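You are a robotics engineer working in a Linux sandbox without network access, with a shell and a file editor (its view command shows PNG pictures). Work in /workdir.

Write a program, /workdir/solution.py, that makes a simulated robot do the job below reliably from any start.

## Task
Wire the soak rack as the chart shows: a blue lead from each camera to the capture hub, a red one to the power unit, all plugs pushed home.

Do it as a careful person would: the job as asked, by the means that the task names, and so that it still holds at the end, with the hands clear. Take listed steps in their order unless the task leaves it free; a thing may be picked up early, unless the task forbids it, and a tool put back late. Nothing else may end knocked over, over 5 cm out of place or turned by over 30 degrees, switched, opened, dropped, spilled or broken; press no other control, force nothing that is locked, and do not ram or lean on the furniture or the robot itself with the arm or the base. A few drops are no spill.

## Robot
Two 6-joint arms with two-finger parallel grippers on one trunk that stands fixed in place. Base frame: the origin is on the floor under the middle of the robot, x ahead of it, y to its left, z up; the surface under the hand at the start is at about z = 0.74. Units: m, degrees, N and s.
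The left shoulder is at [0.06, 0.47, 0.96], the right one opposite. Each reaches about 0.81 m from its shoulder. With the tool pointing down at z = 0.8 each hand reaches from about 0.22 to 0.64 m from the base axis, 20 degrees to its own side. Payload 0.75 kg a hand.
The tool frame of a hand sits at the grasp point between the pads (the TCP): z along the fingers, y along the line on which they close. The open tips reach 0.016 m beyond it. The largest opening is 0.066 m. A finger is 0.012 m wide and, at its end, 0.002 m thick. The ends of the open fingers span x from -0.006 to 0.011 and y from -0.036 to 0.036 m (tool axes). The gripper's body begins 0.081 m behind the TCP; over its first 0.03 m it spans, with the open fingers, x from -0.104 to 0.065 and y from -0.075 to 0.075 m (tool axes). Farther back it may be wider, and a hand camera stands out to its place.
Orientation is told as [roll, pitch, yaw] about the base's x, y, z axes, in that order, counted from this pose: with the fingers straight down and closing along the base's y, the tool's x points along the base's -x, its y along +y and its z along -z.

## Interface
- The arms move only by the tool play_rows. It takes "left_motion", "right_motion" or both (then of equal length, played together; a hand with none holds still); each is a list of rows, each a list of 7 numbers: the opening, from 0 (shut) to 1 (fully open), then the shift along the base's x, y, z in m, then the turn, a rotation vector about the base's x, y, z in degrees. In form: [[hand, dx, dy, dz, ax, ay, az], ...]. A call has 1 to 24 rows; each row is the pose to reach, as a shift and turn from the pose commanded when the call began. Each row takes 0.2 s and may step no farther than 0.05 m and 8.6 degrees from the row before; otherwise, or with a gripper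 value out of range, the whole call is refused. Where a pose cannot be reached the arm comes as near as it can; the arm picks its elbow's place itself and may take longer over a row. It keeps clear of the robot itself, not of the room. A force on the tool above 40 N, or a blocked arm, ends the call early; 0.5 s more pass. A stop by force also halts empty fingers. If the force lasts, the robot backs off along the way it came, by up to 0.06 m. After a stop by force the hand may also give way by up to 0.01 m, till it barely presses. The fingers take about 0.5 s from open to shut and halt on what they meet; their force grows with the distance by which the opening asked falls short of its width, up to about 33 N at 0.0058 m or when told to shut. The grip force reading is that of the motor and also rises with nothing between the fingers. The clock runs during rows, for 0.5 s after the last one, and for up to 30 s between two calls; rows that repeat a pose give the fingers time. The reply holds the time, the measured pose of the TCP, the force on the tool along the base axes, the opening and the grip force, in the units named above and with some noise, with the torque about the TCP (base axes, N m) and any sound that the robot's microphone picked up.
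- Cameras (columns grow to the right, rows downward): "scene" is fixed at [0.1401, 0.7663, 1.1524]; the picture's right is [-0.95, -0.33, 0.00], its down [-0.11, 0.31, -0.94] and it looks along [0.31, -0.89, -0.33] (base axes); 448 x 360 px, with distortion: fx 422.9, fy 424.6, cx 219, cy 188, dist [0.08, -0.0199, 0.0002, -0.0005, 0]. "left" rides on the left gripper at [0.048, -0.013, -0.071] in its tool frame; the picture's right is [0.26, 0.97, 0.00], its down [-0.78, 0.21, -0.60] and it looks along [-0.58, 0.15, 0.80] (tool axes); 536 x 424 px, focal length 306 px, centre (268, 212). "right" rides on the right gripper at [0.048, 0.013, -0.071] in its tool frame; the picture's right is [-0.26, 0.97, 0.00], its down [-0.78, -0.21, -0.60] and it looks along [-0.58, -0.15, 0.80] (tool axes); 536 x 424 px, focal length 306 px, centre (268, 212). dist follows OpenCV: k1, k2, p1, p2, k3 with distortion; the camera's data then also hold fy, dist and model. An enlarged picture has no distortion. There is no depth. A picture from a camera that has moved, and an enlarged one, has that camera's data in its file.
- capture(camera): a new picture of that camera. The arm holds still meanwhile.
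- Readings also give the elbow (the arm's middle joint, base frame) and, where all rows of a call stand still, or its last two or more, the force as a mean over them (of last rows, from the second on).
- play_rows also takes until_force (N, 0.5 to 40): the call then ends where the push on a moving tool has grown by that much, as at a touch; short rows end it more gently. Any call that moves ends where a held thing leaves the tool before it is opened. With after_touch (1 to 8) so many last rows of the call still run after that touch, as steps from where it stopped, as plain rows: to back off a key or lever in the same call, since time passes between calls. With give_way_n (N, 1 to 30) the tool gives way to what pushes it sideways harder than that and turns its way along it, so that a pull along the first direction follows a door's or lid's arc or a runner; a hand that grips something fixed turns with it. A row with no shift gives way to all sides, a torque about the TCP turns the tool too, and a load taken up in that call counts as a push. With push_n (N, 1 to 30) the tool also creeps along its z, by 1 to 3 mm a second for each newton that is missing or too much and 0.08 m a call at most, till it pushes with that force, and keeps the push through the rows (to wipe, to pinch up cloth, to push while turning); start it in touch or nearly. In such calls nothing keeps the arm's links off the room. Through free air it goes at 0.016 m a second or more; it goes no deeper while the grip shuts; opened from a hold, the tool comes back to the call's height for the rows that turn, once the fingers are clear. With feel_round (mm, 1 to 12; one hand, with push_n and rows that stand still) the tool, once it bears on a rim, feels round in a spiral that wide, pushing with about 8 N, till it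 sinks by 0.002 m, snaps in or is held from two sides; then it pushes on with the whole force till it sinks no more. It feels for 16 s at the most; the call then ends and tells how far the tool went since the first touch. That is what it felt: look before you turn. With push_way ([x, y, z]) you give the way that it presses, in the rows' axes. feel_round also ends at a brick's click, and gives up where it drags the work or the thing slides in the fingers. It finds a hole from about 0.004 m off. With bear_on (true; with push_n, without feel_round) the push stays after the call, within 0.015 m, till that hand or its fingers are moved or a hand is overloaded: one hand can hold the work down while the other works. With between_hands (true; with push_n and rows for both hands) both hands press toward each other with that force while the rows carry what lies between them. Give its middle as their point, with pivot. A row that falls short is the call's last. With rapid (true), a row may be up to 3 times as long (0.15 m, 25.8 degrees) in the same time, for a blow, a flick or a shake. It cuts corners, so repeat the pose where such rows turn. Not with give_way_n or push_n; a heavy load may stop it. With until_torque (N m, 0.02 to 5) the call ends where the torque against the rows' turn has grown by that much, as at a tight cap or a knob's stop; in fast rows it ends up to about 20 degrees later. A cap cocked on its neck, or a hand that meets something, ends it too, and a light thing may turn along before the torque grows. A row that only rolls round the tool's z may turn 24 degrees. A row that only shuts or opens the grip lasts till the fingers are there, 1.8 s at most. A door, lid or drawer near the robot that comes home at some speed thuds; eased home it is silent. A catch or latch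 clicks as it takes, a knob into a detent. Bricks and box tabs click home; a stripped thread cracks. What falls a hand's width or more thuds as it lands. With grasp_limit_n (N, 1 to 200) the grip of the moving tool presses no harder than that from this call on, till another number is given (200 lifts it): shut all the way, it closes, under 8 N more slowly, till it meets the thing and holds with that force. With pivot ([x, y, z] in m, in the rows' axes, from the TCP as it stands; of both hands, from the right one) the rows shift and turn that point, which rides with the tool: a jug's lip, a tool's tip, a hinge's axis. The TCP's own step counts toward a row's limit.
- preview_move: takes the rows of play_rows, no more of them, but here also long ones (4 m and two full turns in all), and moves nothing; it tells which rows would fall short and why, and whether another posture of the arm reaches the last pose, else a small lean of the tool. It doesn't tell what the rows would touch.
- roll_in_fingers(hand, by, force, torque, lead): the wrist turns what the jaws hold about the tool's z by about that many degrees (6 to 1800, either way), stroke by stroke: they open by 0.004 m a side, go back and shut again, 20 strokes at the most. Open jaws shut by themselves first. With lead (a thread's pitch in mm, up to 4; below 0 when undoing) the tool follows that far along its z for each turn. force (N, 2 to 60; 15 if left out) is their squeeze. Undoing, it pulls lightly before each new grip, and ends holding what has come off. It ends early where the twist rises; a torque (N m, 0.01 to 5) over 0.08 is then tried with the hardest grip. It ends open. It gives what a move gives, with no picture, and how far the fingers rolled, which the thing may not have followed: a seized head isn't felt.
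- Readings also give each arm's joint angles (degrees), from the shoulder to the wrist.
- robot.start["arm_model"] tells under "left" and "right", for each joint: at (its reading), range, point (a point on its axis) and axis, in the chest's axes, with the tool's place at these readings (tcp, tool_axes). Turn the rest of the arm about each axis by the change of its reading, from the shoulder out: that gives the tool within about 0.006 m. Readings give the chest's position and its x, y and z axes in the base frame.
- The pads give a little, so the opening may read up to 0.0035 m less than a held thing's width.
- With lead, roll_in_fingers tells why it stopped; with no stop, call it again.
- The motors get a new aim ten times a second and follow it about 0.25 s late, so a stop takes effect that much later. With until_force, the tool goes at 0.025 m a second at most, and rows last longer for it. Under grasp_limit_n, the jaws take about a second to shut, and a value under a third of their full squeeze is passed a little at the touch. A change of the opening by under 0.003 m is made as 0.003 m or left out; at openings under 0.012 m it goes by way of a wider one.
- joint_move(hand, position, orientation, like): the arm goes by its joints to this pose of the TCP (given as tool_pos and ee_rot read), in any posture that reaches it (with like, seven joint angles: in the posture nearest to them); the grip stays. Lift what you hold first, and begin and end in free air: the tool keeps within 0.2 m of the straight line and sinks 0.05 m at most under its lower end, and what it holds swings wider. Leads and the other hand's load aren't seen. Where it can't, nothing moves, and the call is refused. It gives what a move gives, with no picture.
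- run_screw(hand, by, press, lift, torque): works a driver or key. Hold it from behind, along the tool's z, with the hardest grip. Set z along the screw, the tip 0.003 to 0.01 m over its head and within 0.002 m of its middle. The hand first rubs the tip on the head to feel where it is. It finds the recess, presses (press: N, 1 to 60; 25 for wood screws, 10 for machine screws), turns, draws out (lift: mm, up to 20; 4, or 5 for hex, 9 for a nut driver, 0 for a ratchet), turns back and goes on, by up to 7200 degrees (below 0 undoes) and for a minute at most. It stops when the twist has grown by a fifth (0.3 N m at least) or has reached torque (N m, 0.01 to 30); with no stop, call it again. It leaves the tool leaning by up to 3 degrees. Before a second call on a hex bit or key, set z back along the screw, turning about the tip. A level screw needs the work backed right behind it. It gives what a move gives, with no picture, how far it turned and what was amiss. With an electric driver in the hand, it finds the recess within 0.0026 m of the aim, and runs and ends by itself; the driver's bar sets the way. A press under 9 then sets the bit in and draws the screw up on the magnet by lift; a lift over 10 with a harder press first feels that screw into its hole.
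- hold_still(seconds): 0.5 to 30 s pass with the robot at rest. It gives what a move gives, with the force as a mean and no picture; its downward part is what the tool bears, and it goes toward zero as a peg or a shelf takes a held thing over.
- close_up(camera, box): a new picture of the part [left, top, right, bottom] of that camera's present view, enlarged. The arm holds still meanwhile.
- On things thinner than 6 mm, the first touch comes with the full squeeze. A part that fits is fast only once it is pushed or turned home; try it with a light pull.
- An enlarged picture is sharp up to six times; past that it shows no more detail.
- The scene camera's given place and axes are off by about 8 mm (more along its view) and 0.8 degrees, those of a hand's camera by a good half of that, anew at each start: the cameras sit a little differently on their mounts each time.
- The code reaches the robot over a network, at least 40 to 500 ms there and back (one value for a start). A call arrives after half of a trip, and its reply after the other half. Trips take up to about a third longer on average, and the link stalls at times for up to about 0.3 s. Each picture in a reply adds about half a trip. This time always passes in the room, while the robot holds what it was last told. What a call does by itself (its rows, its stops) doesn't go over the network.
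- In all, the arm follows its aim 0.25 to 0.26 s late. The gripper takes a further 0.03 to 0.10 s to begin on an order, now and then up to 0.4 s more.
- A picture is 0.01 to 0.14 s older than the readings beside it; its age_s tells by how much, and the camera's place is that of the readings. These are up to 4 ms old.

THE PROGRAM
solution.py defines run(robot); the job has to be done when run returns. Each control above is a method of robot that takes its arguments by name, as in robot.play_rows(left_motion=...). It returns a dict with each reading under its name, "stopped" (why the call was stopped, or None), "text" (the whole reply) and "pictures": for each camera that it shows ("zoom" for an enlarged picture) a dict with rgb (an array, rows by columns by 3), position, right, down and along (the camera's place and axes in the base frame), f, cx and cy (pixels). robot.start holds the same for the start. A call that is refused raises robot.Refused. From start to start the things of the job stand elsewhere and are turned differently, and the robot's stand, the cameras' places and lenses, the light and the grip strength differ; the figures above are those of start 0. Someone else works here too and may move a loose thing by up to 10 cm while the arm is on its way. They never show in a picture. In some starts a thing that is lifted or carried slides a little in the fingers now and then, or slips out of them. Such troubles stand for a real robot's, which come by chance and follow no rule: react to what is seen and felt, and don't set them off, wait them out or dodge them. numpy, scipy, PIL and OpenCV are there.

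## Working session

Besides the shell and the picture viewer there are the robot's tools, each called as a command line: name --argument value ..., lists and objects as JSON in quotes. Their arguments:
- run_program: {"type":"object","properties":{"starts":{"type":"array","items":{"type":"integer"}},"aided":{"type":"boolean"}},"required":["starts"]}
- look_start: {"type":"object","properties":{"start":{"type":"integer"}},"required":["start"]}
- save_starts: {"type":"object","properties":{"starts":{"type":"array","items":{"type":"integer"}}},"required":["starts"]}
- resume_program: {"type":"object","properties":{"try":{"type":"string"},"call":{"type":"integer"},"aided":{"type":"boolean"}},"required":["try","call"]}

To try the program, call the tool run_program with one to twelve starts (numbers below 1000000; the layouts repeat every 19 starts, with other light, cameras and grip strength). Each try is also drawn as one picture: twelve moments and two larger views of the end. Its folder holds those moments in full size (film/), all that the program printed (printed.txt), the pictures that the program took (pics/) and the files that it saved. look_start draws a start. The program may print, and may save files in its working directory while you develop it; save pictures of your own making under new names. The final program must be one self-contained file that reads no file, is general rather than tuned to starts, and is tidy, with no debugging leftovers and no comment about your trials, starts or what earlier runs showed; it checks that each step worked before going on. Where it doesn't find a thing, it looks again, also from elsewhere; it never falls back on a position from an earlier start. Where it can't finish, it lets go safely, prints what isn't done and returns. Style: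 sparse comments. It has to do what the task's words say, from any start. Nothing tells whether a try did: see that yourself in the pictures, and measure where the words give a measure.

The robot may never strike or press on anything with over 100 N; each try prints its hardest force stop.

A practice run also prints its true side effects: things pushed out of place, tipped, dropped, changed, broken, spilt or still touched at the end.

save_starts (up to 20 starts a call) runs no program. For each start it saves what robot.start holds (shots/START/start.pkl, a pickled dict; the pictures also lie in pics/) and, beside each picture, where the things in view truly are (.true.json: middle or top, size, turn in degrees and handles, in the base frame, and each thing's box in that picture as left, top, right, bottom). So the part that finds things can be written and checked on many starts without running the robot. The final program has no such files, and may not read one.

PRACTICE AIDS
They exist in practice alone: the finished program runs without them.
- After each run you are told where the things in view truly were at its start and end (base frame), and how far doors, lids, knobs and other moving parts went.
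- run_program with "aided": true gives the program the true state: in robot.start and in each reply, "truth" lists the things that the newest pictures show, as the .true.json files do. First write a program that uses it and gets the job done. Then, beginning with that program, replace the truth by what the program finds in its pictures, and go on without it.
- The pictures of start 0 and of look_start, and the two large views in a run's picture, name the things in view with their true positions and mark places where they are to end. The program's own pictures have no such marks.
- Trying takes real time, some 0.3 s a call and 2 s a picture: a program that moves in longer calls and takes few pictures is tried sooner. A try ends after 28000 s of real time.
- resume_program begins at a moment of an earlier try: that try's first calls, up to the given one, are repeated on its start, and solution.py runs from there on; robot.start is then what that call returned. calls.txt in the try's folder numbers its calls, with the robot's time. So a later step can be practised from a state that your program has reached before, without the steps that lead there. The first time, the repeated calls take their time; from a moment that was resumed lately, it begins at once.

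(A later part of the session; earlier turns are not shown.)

View /workdir/runs/032_start70/film.png

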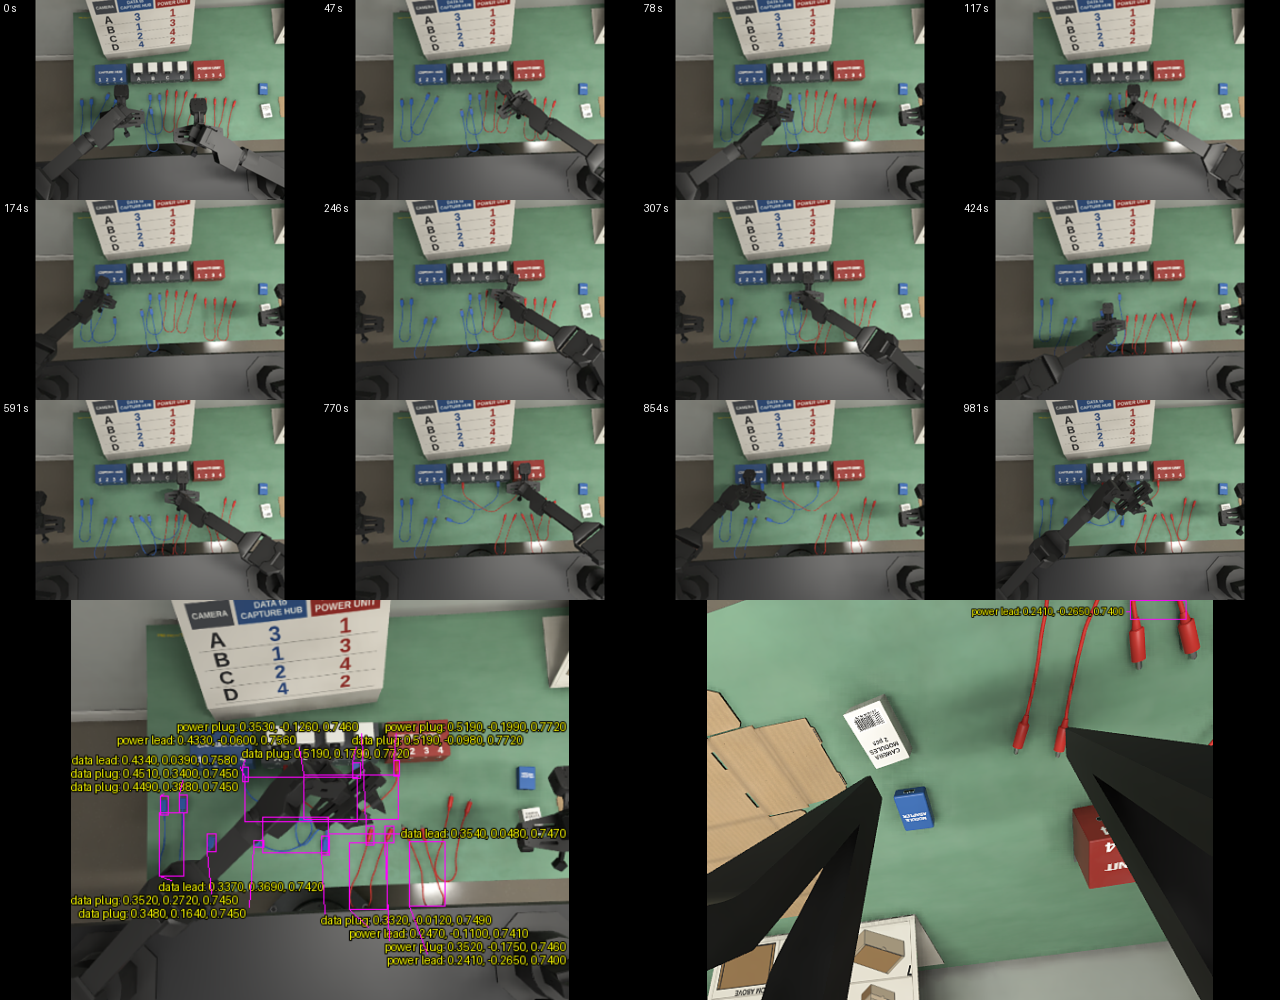

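```bash
cd /workdir && wc -l src/*.py && cat mk.sh && cat src/p1_geometry.py src/p5_arm.py
```

```text
  126 src/p1_geometry.py
  187 src/p2_bench.py
  152 src/p3_model.py
  295 src/p4_plugs.py
  202 src/p5_arm.py
  347 src/p6_plan.py
  517 src/p7_job.py
 1826 total
#!/bin/sh
cd /workdir; cat src/p*.py "$@" > solution.py; python3 -c "import ast;ast.parse(open('solution.py').read())"
"""Wires the soak rack as its chart shows.

All planning is done in the bench frame: origin on the table under the middle of the rack's
face, x into the rack, y to the left, z up. Each arm calibrates itself to that frame on the
labels printed on the boxes, and keeps doing so with every picture that it takes.
"""
import base64
import contextlib
import functools
import itertools
import zlib
from typing import NamedTuple

import cv2
import numpy as np
from scipy.optimize import linear_sum_assignment


# Geometry

def rot(vector):
    return cv2.Rodrigues(np.asarray(vector, float))[0]


def rotvec(matrix):
    return cv2.Rodrigues(np.ascontiguousarray(matrix[:3, :3]))[0].ravel()


def pose(turn=None, place=(0, 0, 0)):
    out = np.eye(4)
    if turn is not None:
        out[:3, :3] = turn
    out[:3, 3] = place
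    return out


def euler(roll, pitch, yaw):
    r, p, y = np.radians([roll, pitch, yaw])
    return rot([0, 0, y]) @ rot([0, p, 0]) @ rot([r, 0, 0])


def angles(R):
    """Roll, pitch and yaw."""
    return np.degrees(np.arctan2([R[2, 1], -R[2, 0], R[1, 0]], [R[2, 2], np.hypot(*R[:2, 0]), R[0, 0]]))


def inverse(T):
    return pose(T[:3, :3].T, -T[:3, :3].T @ T[:3, 3])


def apply(T, points):
    return np.asarray(points, float) @ T[:3, :3].T + T[:3, 3]


def twist(goal, now):
    """Shift and turn that take one pose to another."""
    return np.r_[goal[:3, 3] - now[:3, 3], rotvec(goal[:3, :3] @ now[:3, :3].T)]


def moved(T, step):
    turn = rot(step[3:]) @ T[:3, :3] if len(step) > 3 else T[:3, :3]
    return pose(turn, T[:3, 3] + step[:3])


def heading(T):
    return angles(T)[2]


def wrap(degrees):
    return (degrees + 180) % 360 - 180


norm = np.linalg.norm
DOWN = np.diag([-1.0, 1, -1])


def tint(rgb, colour):
    """Positive on things of that colour, near zero on grey ones, negative on the mat."""
    own, green = rgb[..., 2 if colour == "blue" else 0], rgb[..., 1]
    return (own - green) / (own + green + 6)


class View:
    """A picture with the pose of its camera."""

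    def __init__(self, picture, T):
        self.rgb = picture["rgb"]
        self.f = picture["f"]
        self.centre = np.array([picture["cx"], picture["cy"]]) - 0.5
        self.size = np.array(self.rgb.shape[1::-1])
        self.smooth = cv2.GaussianBlur(self.rgb.astype(np.float32), (0, 0), 0.7)
        self.T = T

    def local(self, points):
        return (np.asarray(points, float) - self.T[:3, 3]) @ self.T[:3, :3]

    def project(self, points):
        c = self.local(points)
        return c[..., :2] / np.maximum(c[..., 2:], 1e-3) * self.f + self.centre

    def slopes(self, points):
        """Change of the points' pixels as the points move."""
        c = self.local(points)
        d = np.zeros((len(c), 2, 3))
        d[:, 0, 0] = d[:, 1, 1] = 1
        d[:, :, 2] = -c[:, :2] / c[:, 2:]
        return (self.f / c[:, 2])[:, None, None] * d @ self.T[:3, :3].T

    def flatten(self, image, origin, across, down, size):
        """The image as it lies on a plane, whose pixel steps are across and down."""
        K = np.array([[self.f, 0, self.centre[0]], [0, self.f, self.centre[1]], [0, 0, 1]])
        H = K @ self.T[:3, :3].T @ np.c_[across, down, np.asarray(origin) - self.T[:3, 3]]
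        return cv2.warpPerspective(image, H, size, flags=cv2.INTER_LINEAR | cv2.WARP_INVERSE_MAP)


def camera_pose(picture):
    axes = np.c_[picture["right"], picture["down"], picture["along"]]
    return pose(rot(rotvec(axes)), picture["position"])


def sample(image, pixels):
    pixels = np.asarray(pixels, np.float32)
    return cv2.remap(image, pixels[..., 0], pixels[..., 1], cv2.INTER_LINEAR,
                     borderMode=cv2.BORDER_REPLICATE)


# Moving an arm

FULL_OPENING = 0.066
STIFFNESS = 1.3 * np.array([43, 265, 227, 78, 37, 10.4])
UNITS = np.array([1, 1, 1] + [180 / np.pi] * 3)
FINGERTIP = np.array([0.003, 0, 0.016])
FINGER = np.array([[x, y, z] for z, xs, ys in ((0.0168, (-0.0035, 0.0095), (0.0, 0.0035)),
                                               (-0.055, (-0.017, 0.021), (0.006, 0.033)))
                   for x in xs for y in ys])
PALM = np.array([[x, y, -0.081] for x in np.linspace(-0.104, 0.065, 7) for y in (-0.075, 0, 0.075)])
HEELS = np.array([[0.065, 0, -0.081], [0, 0.075, -0.081], [0, -0.075, -0.081]])


class Failed(Exception):
    """A step did not work."""


def tool(place, pitch=0, yaw=0, roll=0):
    """A tool pose; a pitch below zero leans the fingers forward."""
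    return pose(euler(roll, 0, yaw) @ euler(0, pitch, 0) @ DOWN, place)


@functools.cache
def hand_points(opening):
    """Points on the outside of the gripper, in the tool frame."""
    finger = np.vstack(np.linspace(FINGER[:4], FINGER[4:], 13)) + [0, opening / 2, 0]
    return np.vstack([PALM, finger * [1.2, 1, 1], finger * [1.2, -1, 1]])


class Arm:
    """Drives the soft joints to poses in the bench frame, allowing for sag and friction."""

    def __init__(self, robot, side):
        self.robot, self.side = robot, side
        self.sign = 1 if side == "left" else -1
        self.model = Model(robot.start, side)
        self.grip = 1.0
        self.snapped = self.popped = False
        self.note(robot.start)
        self.rest, self.bias = self.q.copy(), np.zeros(6)
        self.guess_aim()

    def guess_aim(self):
        """At the start and after a stop, the pose that the robot is told to hold is not known."""
        self.way, self.trim = np.zeros((2, 6))
        self.aim = self.q + self.lag(self.q, self.way) + self.bias
        self.adrift = True

    def anchor(self):
        """Makes the aim the robot's commanded pose, which rows can only shift."""
        T = self.model.read(self.aim)[0]
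        with contextlib.suppress(self.robot.Refused):
            self.note(self.robot.joint_move(hand=self.side, position=T[:3, 3].tolist(),
                                            orientation=angles(T[:3, :3] @ DOWN).tolist(),
                                            like=list(self.reading("joint angles"))))
            self.adrift = bool(self.reply["stopped"])
            log('      anchor', self.side, np.degrees(self.q - self.aim), self.reply['stopped'])  #D

    def note(self, reply):
        self.reply = reply
        q = np.radians(self.reading("joint angles"))[JOINTS]
        self.q, _ = self.model.solve(read_pose(reply, self.side), q, self.model.read)
        heard = "".join(line for line in reply["text"].splitlines() if line.startswith("heard"))
        self.snapped |= "snap" in heard or "click" in heard
        self.popped |= "pop" in heard

    def reading(self, name):
        return self.reply[f"{self.side}_{name}"]

    @property
    def T(self):
        return self.model.true(self.q)[0]

    def lag(self, q, way):
        """How far the joints trail their aims when they move that way."""
        shoulder, elbow, wrist = self.model.loads(*self.model.chain(q))
        friction = np.array([0.07, 0.1 * shoulder, 0.42, 0.18, 0.2, 0.22])
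        return np.radians(way * friction + [0, -0.25 * shoulder, -0.4 * elbow, 0, 1.5 * wrist, 0])

    def ease(self, goal, opening=0.028):
        """Degrees by which a pose stays clear of joint limits, full stretch and a straight wrist."""
        if self.model.stretch(goal) > 0.605 or apply(goal, HEELS)[:, 2].min() < 0.024:
            return -90
        points = apply(goal, hand_points(opening))[:, None]
        if ((points > BOXES[:, 0]) & (points < BOXES[:, 1] + 0.004)).all(2).any():
            return -90
        q, error = self.model.solve(goal, self.rest, self.model.true)
        d = np.degrees(q)
        room = np.degrees(np.abs(self.model.limits - q[:, None])).min()
        return -90 if error > 1e-4 else min(room, (d[2] - 20) / 2, d[4] * np.cos(q[3]))

    def play(self, aims):
        """Sends aims for the joints as rows, with more put in wherever a row would be too long."""
        rows = [self.aim]
        for aim in aims:
            step = twist(self.model.read(aim)[0], self.model.read(rows[-1])[0])
            count = int(max(norm(step[:3]) / 0.045, norm(step[3:]) / 0.125)) + 1
            rows.extend(np.linspace(rows[-1], aim, count + 1)[1:])
        for k in range(1, len(rows), 24):
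            first = self.model.read(self.aim)[0]
            motion = [[self.grip, *(twist(self.model.read(row)[0], first) * UNITS).tolist()]
                      for row in rows[k:k + 24]]
            self.note(self.robot.play_rows(**{f"{self.side}_motion": motion}))
            self.aim = rows[k:k + 24][-1]
            if 'heard' in self.reply['text']: log('      ', [l for l in self.reply['text'].splitlines() if l.startswith('heard')])  #D
            if self.reply["stopped"]:
                log('      STOP', self.reply['stopped'][:70], fmt(self.T), self.reading('ft_force'))  #D
                self.guess_aim()
                raise Failed(f"the {self.side} arm {self.reply['stopped']}")

    def route(self, goals, pace):
        """Joint angles for each row of a straight path through the goals, with a soft end."""
        path, times, last = [self.q], [0], self.T
        for goal in goals:
            whole = twist(goal, last)
            count = int(max(norm(whole[:3]) / 0.015, norm(whole[3:]) / 0.06)) + 1
            for share in np.arange(1, count + 1) / count:
                q, error = self.model.solve(moved(last, whole * share), path[-1], self.model.true)
                if error > 0.015:
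                    raise Failed(f"a pose is out of the {self.side} arm's reach")
                times.append(times[-1] + max(norm(whole[:3]) / count / pace, 1e-6,
                                             norm(whole[3:]) / count / 0.08,
                                             np.abs(q - path[-1]).max() / 0.1))
                path.append(q)
            last = goal
        count = int(np.ceil(times[-1])) + (3 if times[-1] > 2 else 1)
        speeds = np.minimum(np.minimum(np.arange(1, count + 1) / 2, np.arange(count, 0, -1) / 4), 1)
        at = np.cumsum(speeds) / speeds.sum() * times[-1]
        return np.array([np.interp(at, times, joint) for joint in np.transpose(path)]).T

    def go(self, *goals, pace=0.03, steady=False):
        """Moves through the goals; steady keeps each joint leaning on its friction as it was."""
        path = self.route(goals, pace)
        far = np.abs(path[-1] - self.q).max() > 0.25
        aims, last = [], self.q
        for k, q in enumerate(path, 1):
            turning = (np.abs(q - last) > 8e-4) & (not steady)
            self.way = np.where(turning, np.sign(q - last), self.way)
            last = np.where(turning, q, last)
            aims.append(q + self.lag(q, self.way) + self.bias + self.trim * (1 - far * k / len(path)))
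        self.play(aims + aims[-1:])
        if self.adrift:
            return self.anchor()
        T, J = self.model.true(self.q)
        J = J * np.array([1, 1, 1, 0.2, 0.2, 0.2])[:, None]
        error = twist(goals[-1], T) * [1, 1, 1, 0.2, 0.2, 0.2]
        miss = np.clip(np.linalg.solve(J.T @ J + 0.002 * np.eye(6), J.T @ error), -0.02, 0.02)
        if far:
            self.bias, self.trim = self.bias + 0.15 * miss, 0.3 * miss
        else:
            self.trim = np.clip(self.trim + 0.6 * miss, -0.03, 0.03)

    def settle(self, goal, within, tries=3):
        for _ in range(tries):
            error = twist(goal, self.T)
            if norm(error[:3]) < within and norm(error[3:]) < 20 * within:
                return
            self.go(goal, pace=0.005)

    def lean(self, direction):
        """Readies the joints' friction for a slow move that way."""
        speeds = np.linalg.lstsq(self.model.true(self.q)[1], [*direction, 0, 0, 0], rcond=None)[0]
        self.way = np.clip(speeds / 0.4, -1, 1)

    def press(self, goal, force, point):
        """Moves toward the goal with the aims set so far beyond it that they bear a force along x."""
        q, _ = self.model.solve(goal, self.q, self.model.true)
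        T, J = self.model.true(q)
        push = np.array([force, 0, 0])
        load = J.T @ np.r_[push, np.cross(point - T[:3, 3], push)] / STIFFNESS
        aim = q + self.lag(q, self.way) + self.bias + self.trim + load
        count = int(np.abs(aim - self.aim).max() / 0.015) + 2
        self.play([*np.linspace(self.aim, aim, count + 1)[1:], aim])

    def slacken(self):
        """Takes all load off the hand where it stands."""
        self.way = np.zeros(6)
        self.press(self.T, 0, self.T[:3, 3])

    def set_opening(self, width):
        self.grip = float(min(1, width / FULL_OPENING))
        self.play([self.aim] * 3)

    def look(self):
        picture = self.robot.capture(camera=self.side)["pictures"][self.side]
        self.view = self.model.view(picture, self.q)
        self.view.tool = self.view.T @ inverse(self.model.lens())
        finger = FINGER + [0, self.reading("opening") / 2, 0]
        self.view.fingers = [apply(self.view.tool, finger * [1, side, 1])
                             for side in (-self.sign, self.sign)]  # the nearer one first
        return self.view

    def zoom(self, point, factor=3):
        """An enlarged picture around a point; look() comes first."""
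        half = self.view.size / 2 / factor
        centre = np.clip(self.view.project(point), half, self.view.size - half)
        box = [int(v) for v in (*(centre - half), *(centre + half))]
        view = View(self.robot.close_up(camera=self.side, box=box)["pictures"]["zoom"], self.view.T)
        view.tool, view.fingers = self.view.tool, self.view.fingers
        return view
```

```bash
cd /workdir && cat src/p6_plan.py
```

```text
# Planning

GRIP_AT, NECK_AT = -0.0145, -0.037
PITCHES = (-22, -18, -26, -15, -30, -34, -38, -42)
ON_EDGE = 45
SPAN = 0.33
ROW_X = -0.184  # where plugs wait, behind the bows of the finished cables
LANES = np.arange(-0.40, 0.401, 0.01)
LANE_STEP = 9


class Plug:
    def __init__(self, colour, T):
        self.colour, self.T = colour, T
        self.mate = self.socket = None
        self.name = f"{colour} plug"
        self.seated = False
        self.fumbles = self.misses = self.presses = 0

    @property
    def in_socket(self):
        return self.T[2, 3] > 0.025 and self.T[0, 3] > -METAL

    @property
    def roll(self):
        return roll_of(self.T) if self.colour == "blue" else 0

    def hull(self):
        return apply(self.T, np.vstack(PARTS[self.colour][:2])[::7] * [1, 1.3, 1.4])


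def shifted(T, x=0.0, y=0.0, z=0.0):
    return moved(T, np.array([x, y, z]))


def upright(T, roll=0):
    """A plug's pose with another roll."""
    return pose(euler(roll, *angles(T)[1:]), T[:3, 3])


def grasp_pose(T, pitch, along=GRIP_AT, turn=0, roll=0):
    """Takes a plug by its sides, with the fingertips level with its underside."""
    R = euler(roll, 0, heading(T)) @ tool([0, 0, 0], pitch, turn)[:3, :3]
    tip = apply(T, [along, 0, 0])
    tilt = abs(np.sin(np.radians(roll)))
    floor = 0.0008 + 0.014 * tilt if along > -BODY else 0.005 * tilt
    up = upright(T, roll)[:3, 2]
    tip = tip + up * max(-0.0052, floor - tip[2])
    tip[2] += 0.0053 * abs(np.sin(np.radians(pitch)))
    return pose(R, tip - R @ FINGERTIP)


class Hold(NamedTuple):
    """A way to take a plug: which arm, how the hand stands to it, and by its body or its neck."""
    arm: Arm
    pitch: float
    turn: float = 0
    lean: float = 0
    by_neck: bool = False

    def roll(self, T):
        """How far the hand follows a rolled plug; the closing fingers do the rest."""
        roll = roll_of(T)
        return 0 if self.by_neck else np.clip(roll - np.clip(roll, -10, 10), -30, 30)

    def pose(self, T, along=None):
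        along = along or (NECK_AT if self.by_neck else GRIP_AT)
        return grasp_pose(T, self.pitch, along, self.turn, self.lean + self.roll(T))

    def held(self, plug):
        """The plug's pose in the hand once the fingers have closed."""
        keeps_roll = self.by_neck and plug.colour == "blue"
        roll = roll_of(plug.T, self.lean) if keeps_roll else self.roll(plug.T)
        return inverse(self.pose(plug.T)) @ upright(plug.T, roll)

    def ease(self, T):
        return self.arm.ease(self.pose(T), 0.006 if self.by_neck else 0.028)

    def lays(self, plug, T):
        """Whether the arm, holding a plug so, can lay it at T."""
        return resting_pose(self.arm, plug, self.held(plug), T, (), 4) is not None

    def fouls(self, T, plugs):
        """Whether the fingers would touch another plug that is in its socket."""
        openings = (0.006, 0.012) if self.by_neck else (0.012, 0.028)
        points = apply(self.pose(T), np.vstack([hand_points(opening) for opening in openings]))
        apart = [(points - plug.T[:3, 3]).T for plug in plugs if plug.in_socket and plug.T is not T]
        return any(((x > -0.04) & (np.abs(y) < 0.01) & (z < 0.008)).any() for x, y, z in apart)


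def list_holds(arms, plug, plugs, by_neck, turn=0):
    """The ways to take a plug off the table, the plainest first."""
    if abs(wrap(heading(plug.T) + turn)) > 165 or abs(plug.roll) > ON_EDGE and not by_neck:
        return []
    leans = sorted((0, 15, -15, 28, -28, 38, -38) if by_neck else (0,),
                   key=lambda lean: np.hypot(lean, (plug.roll - lean + 90) % 180 - 90))
    pitches = (0, 12) if by_neck and turn else (-20, -10, -30, 0, -40, 12)
    holds = [Hold(arm, pitch, turn, lean, by_neck) for lean in leans for pitch in pitches for arm in arms]
    return [hold for hold in holds if hold.ease(plug.T) > 3 and not hold.fouls(plug.T, plugs)]


def best_seat(arm, plug, held):
    """Ease and tool pose with the plug home; a round plug may go in with the hand leaning."""
    seats = []
    for roll in (0, 12, 24) if plug.colour == "red" else (0,):
        seat = plug.socket @ pose(euler(-arm.sign * roll, 0, 0)) @ inverse(held)
        seats.append((min(arm.ease(seat), 14) - 0.05 * roll, seat))
    return max(seats, key=lambda seat: seat[0])


def plan_direct(arms, plug, T):
    """The hold that takes a plug from this pose to its socket, if any."""
    if abs(heading(T)) > 155 or abs(roll_of(T)) > ON_EDGE:
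        return None
    best, plan = 4, None
    for arm, pitch in itertools.product(arms, PITCHES):
        hold = Hold(arm, pitch + angles(T)[1])
        penalty = 0.15 * abs(pitch - PITCHES[0])
        if 14 - penalty > best and hold.ease(T) > best + penalty:
            held = inverse(hold.pose(T)) @ upright(T, hold.roll(T))
            ease = min(hold.ease(T), best_seat(arm, plug, held)[0])
            if ease - penalty > best:
                best, plan = ease - penalty, hold
    return plan


def free_places(arms, plug, clutter, yaws=(0, 25, -25), at_least=0.0):
    """Places to lay a plug, free and near ones first, from where it can go on even if it swings."""
    clear = cv2.distanceTransform((clutter < 0.5).astype(np.uint8), cv2.DIST_L2, 5) * 0.001
    here, places = middle(plug.T), []
    for x, y, yaw in itertools.product(np.arange(-0.125, -0.21, -0.015), np.arange(-0.36, 0.37, 0.015), yaws):
        T = lying(plug.colour, x, y, yaw)
        way = norm((middle(T) - here)[:2])
        if way < at_least or plug.mate.seated and norm(T[:3, 3] - plug.mate.T[:3, 3]) > SPAN:
            continue
        cells = (PLAN_CORNER - apply(T, [[-0.026, 0, 0], [-0.014, 0, 0], [0.004, 0, 0]])[:, :2]) * 1000
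        crowding = max(0, 0.022 - clear[tuple(cells.astype(int).T)].min())
        places.append((20 * crowding + way + 0.001 * abs(yaw), x, y, yaw))
    twisted = np.clip(plug.roll, -40, 40)
    for swing, roll in ((35, twisted), (15, twisted), (0, 0)):
        for _, x, y, yaw in sorted(places):
            sprung = np.clip(heading(plug.T), yaw - 1.5 * swing, yaw + 1.5 * swing)
            if all(plan_direct(arms, plug, upright(lying(plug.colour, x, y, landed), roll))
                   for landed in {sprung, yaw, yaw - swing, yaw + swing}):
                yield lying(plug.colour, x, y, yaw)


def grounded(plug, held, hand):
    """The tool's pose at the height where the held plug or a fingertip is just above the table."""
    return shifted(hand, z=max(0.001 - lowest(plug.colour, hand @ held), 0.005 - apply(hand, FINGERTIP)[2]))


def resting_pose(arm, plug, held, T, tilts=range(-50, 71, 10), margin=2):
    """The tool's pose that lays a held plug at T, as flat as the arm can; None if it cannot."""
    for tilt, roll in sorted(itertools.product((*tilts, angles(plug.T)[1]), (0, 10, -10, 20, -20)), key=norm):
        goal = grounded(plug, held, varied(T, roll=roll, pitch=tilt) @ inverse(held))
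        if arm.ease(goal) > margin:
            return goal
    return None


def plan_relay(arms, plug, plugs, clutter, neck_first):
    """The hold and the free place that bring a plug into better reach."""
    for by_neck, turn in itertools.product((neck_first, not neck_first), (0, 180)):
        holds = list_holds(arms, plug, plugs, by_neck, turn)
        yaws = np.sign(heading(plug.T)) * np.array([30, 70]) if turn else (0, 25, -25)
        for T in free_places(arms, plug, clutter, yaws, 0.03) if holds else ():
            for hold in holds:
                if hold.lays(plug, T):
                    return hold, T
    raise Failed("it lies out of reach")


def pair_up(plugs):
    """Untouched leads lie folded, with their two plugs side by side."""
    def cost(a, b):
        x, y, _ = apply(inverse(a.T), b.T[:3, 3])
        turn = wrap(heading(a.T) - heading(b.T))
        return np.log1p((x / 0.006) ** 2 + ((abs(y) - 0.048) / 0.004) ** 2 + (turn / 8) ** 2)

    def pairings(rest):
        if not rest:
            yield []
        for other in rest[1:]:
            for more in pairings([plug for plug in rest[1:] if plug is not other]):
                yield [(rest[0], other), *more]

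    leads = min(pairings(plugs), key=lambda leads: sum(cost(a, b) + cost(b, a) for a, b in leads))
    for a, b in leads:
        a.mate, b.mate = b, a
    return leads


def assign(leads, colour, ports):
    """Gives each lead the camera whose sockets lie nearest, left plug to left socket."""
    box = {"blue": "hub", "red": "power unit"}[colour]
    wires = [sorted([(bay_y(camera, colour), f"camera {camera}"),
                     (port_y(colour, ports[camera]), f"{box} port {ports[camera]}")]) for camera in CAMERAS]
    leads = [sorted(lead, key=lambda plug: plug.T[1, 3]) for lead in leads]
    costs = [[abs(lane_of(lead) - wire[0][0]) ** 3 + abs(lane_of(lead) - wire[1][0]) ** 3 for wire in wires]
             for lead in leads]
    for i, j in zip(*linear_sum_assignment(costs)):
        for plug, (y, name) in zip(leads[i], wires[j]):
            plug.socket, plug.name = pose(None, [0, y, SOCKET_Z]), f"{colour} plug for {name}"


def work_order(leads, middle_y):
    """The plugs lead by lead: inner leads first, but last those whose slack will loop far back."""
    def rank(lead):
        span = abs(lead[0].socket[1, 3] - lead[1].socket[1, 3])
        return span < 0.2, abs(lane_of(lead) - middle_y)

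    def upset(first, waiting):
        """A lead's first plug should not cross the second or drag it, nor its cable bow onto a lead."""
        y, goal, mate = first.T[1, 3], first.socket[1, 3], first.mate.T[1, 3]
        side = np.sign(y - mate)
        beyond = side * (goal - mate)
        beside = any(0 < side * (lane_of(lead) - y) < 0.15 for lead in waiting)
        return 25 * max(0, 0.02 - beyond) + 10 * max(0, beyond - 0.25) + abs(goal - y) + 0.3 * beside

    leads = sorted(leads, key=rank)
    return [plug for k, lead in enumerate(leads, 1)
            for plug in sorted(lead, key=lambda first: upset(first, leads[k:]))]


def lane_of(lead, along=0):
    return np.mean([apply(plug.T, [along, 0, 0])[1] for plug in lead])


def out_of_the_way(plug):
    """Whether a plug lies where no finished cable will come."""
    return plug.T[0, 3] < ROW_X + 0.03 or abs(plug.T[1, 3]) > 0.325


def squeeze(poses, others):
    """How far plugs at the other poses, with their cables, reach into these plugs' finger room."""
    def axis(T, end):
        return T[:2, 3] + np.arange(0, end, -0.01)[:, None] * T[:2, 0]

    return sum(max(0, 0.024 - norm(axis(T, -BODY)[:, None] - axis(other, -0.2), axis=2).min())
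               for T in poses for other in others) / 0.024


def lane_poses(lead, y):
    side = np.sign(lead[0].T[1, 3] - lead[1].T[1, 3])
    return [lying(plug.colour, ROW_X, y + aside * side, 0) for plug, aside in zip(lead, (0.023, -0.023))]


def share_lanes(costs):
    """The lane for each lead, a lane's width apart, at the least cost in all."""
    @functools.cache
    def fill(rest, first):
        if not rest or first >= len(LANES):
            return 1e6 * len(rest), ()
        options = [fill(rest, first + 1)]
        for k in rest:
            cost, lanes = fill(rest - {k}, first + LANE_STEP)
            options.append((cost + costs[k][first], ((k, first), *lanes)))
        return min(options)

    return fill(frozenset(range(len(costs))), 0)[1]


def plan_tidying(leads, done):
    """The next lead to draw back into a lane of its own, as its plugs and their new poses."""
    poses = [[plug.T for plug in lead] for lead in leads]
    blocks = np.array([[squeeze(b, a) * (a is not b) for b in poses] for a in poses])
    costs, stays = [], []
    for k, lead in enumerate(leads):
        hemmed = [T for j in np.flatnonzero(blocks[k] > 0.25) for T in poses[j]]
        move = 1 + ((LANES - lane_of(lead, -0.05)) / 0.05) ** 2
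        move += [10 * squeeze(hemmed, lane_poses(lead, y)) for y in LANES]
        here = np.clip(lane_of(lead, min(0, ROW_X - poses[k][0][0, 3])), LANES[0], LANES[-1])
        stay = ((LANES - here) / 0.015) ** 2
        settled = all(map(out_of_the_way, lead)) and not hemmed
        stays.append((stay < move) & (stay < 2) & settled | (done.count(lead) > 2 - settled))
        costs.append(np.where(stays[k], stay, move))
    moves = []
    for k, lane in share_lanes(costs):
        if not stays[k][lane]:
            goals = lane_poses(leads[k], LANES[lane])
            others = [T for other in poses if other is not poses[k] for T in other]
            trouble = 2 * blocks[:, k].sum() + squeeze(goals, others) + squeeze(others, goals)
            moves.append((round(trouble, 1), 2 * done.count(leads[k]) - LANES[lane], k, goals))
    if not moves:
        return None, []
    _, _, k, goals = min(moves)
    way = np.mean([T[1, 3] for T in goals]) - lane_of(leads[k], ROW_X - poses[k][0][0, 3])
    return leads[k], sorted(zip(leads[k], goals), key=lambda move: -way * move[1][1, 3])


def plan_shift(arms, plug, T, neck_first=False):
    """The hold that takes a plug from where it lies to another pose on the table, if any."""
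    for by_neck in (neck_first, not neck_first):
        for margin, hold in itertools.product((8, 3), list_holds(arms, plug, [], by_neck)):
            if min(hold.ease(plug.T), hold.ease(T)) > margin and hold.lays(plug, T):
                return hold
    return None


def coloured(view):
    return np.maximum(tint(view.smooth, "blue"), tint(view.smooth, "red")) > 0.09


def clutter_map(views, plug):
    """Plan of the table that marks all but the bare mat and this plug; later views count most."""
    clutter = np.zeros(PLAN_SIZE[::-1], np.float32)
    for view in views:
        free = unhidden(view, view.fingers)
        marked = plan_view(view, free * coloured(view) * unhidden(view, [plug.hull()]))
        clutter = np.where(plan_view(view, free) > 0.9, marked, clutter)
    return clutter


def choose_grip(view, plug, by_neck):
    """Where along a plug and how wide the fingers come down clear of other leads, and how clear."""
    own = [apply(plug.T, part * [1.03, 1.1, 1.15] + [0.0005, 0, 0])
           for part in PARTS[plug.colour][:3 if by_neck else 2]]
    foreign = coloured(view) * unhidden(view, own + view.fingers)
    R = euler(0, 0, heading(plug.T))
    origin = plug.T[:3, 3] + R @ [-0.06, -0.04, -0.001]
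    flat = view.flatten(foreign, origin, R[:, 1] / 2000, R[:, 0] / 2000, (161, 161))
    clear = cv2.distanceTransform((flat < 0.5).astype(np.uint8), cv2.DIST_L2, 5) / 2000
    x, y = np.mgrid[:161, :161] / 2000 - np.array([0.06, 0.04])[:, None, None]
    if by_neck:
        best, half, places, gaps = NECK_AT, 0.003, NECK_AT - np.arange(9) / 1000, (0.005, 0.0035, 0.0025)
    else:
        best, half = GRIP_AT, SIZES[plug.colour][0] / 2
        places, gaps = -0.012 - np.arange(13) / 1000, (0.007, 0.005, 0.0035)
    options = []
    for along, gap in itertools.product(places, gaps):
        swept = (np.abs(x - along) < 0.0055) & (np.abs(y) > half + 0.001) & (np.abs(y) < half + gap + 0.0025)
        room = clear[swept].min() - 0.01 * (clear[swept] == 0).mean()
        options.append((min(room, 0.005) - 0.15 * abs(along - best) + 0.3 * gap,
                        along, 2 * (half + gap), room))
    return max(options)[1:]


def in_sight(view, plug):
    return sample(unhidden(view, view.fingers), view.project(plug.hull())[None]).mean() > 0.4


def needs_neck(view, plug):
    """Whether a plug is so hemmed in that it had better be drawn out by its neck."""
    body, neck = (choose_grip(view, plug, by_neck)[2] for by_neck in (False, True))
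    log('  room', round(body * 1e3, 1), round(neck * 1e3, 1), plug.fumbles)  #D
    return (body < min(-0.001, neck)) != plug.fumbles % 2
```

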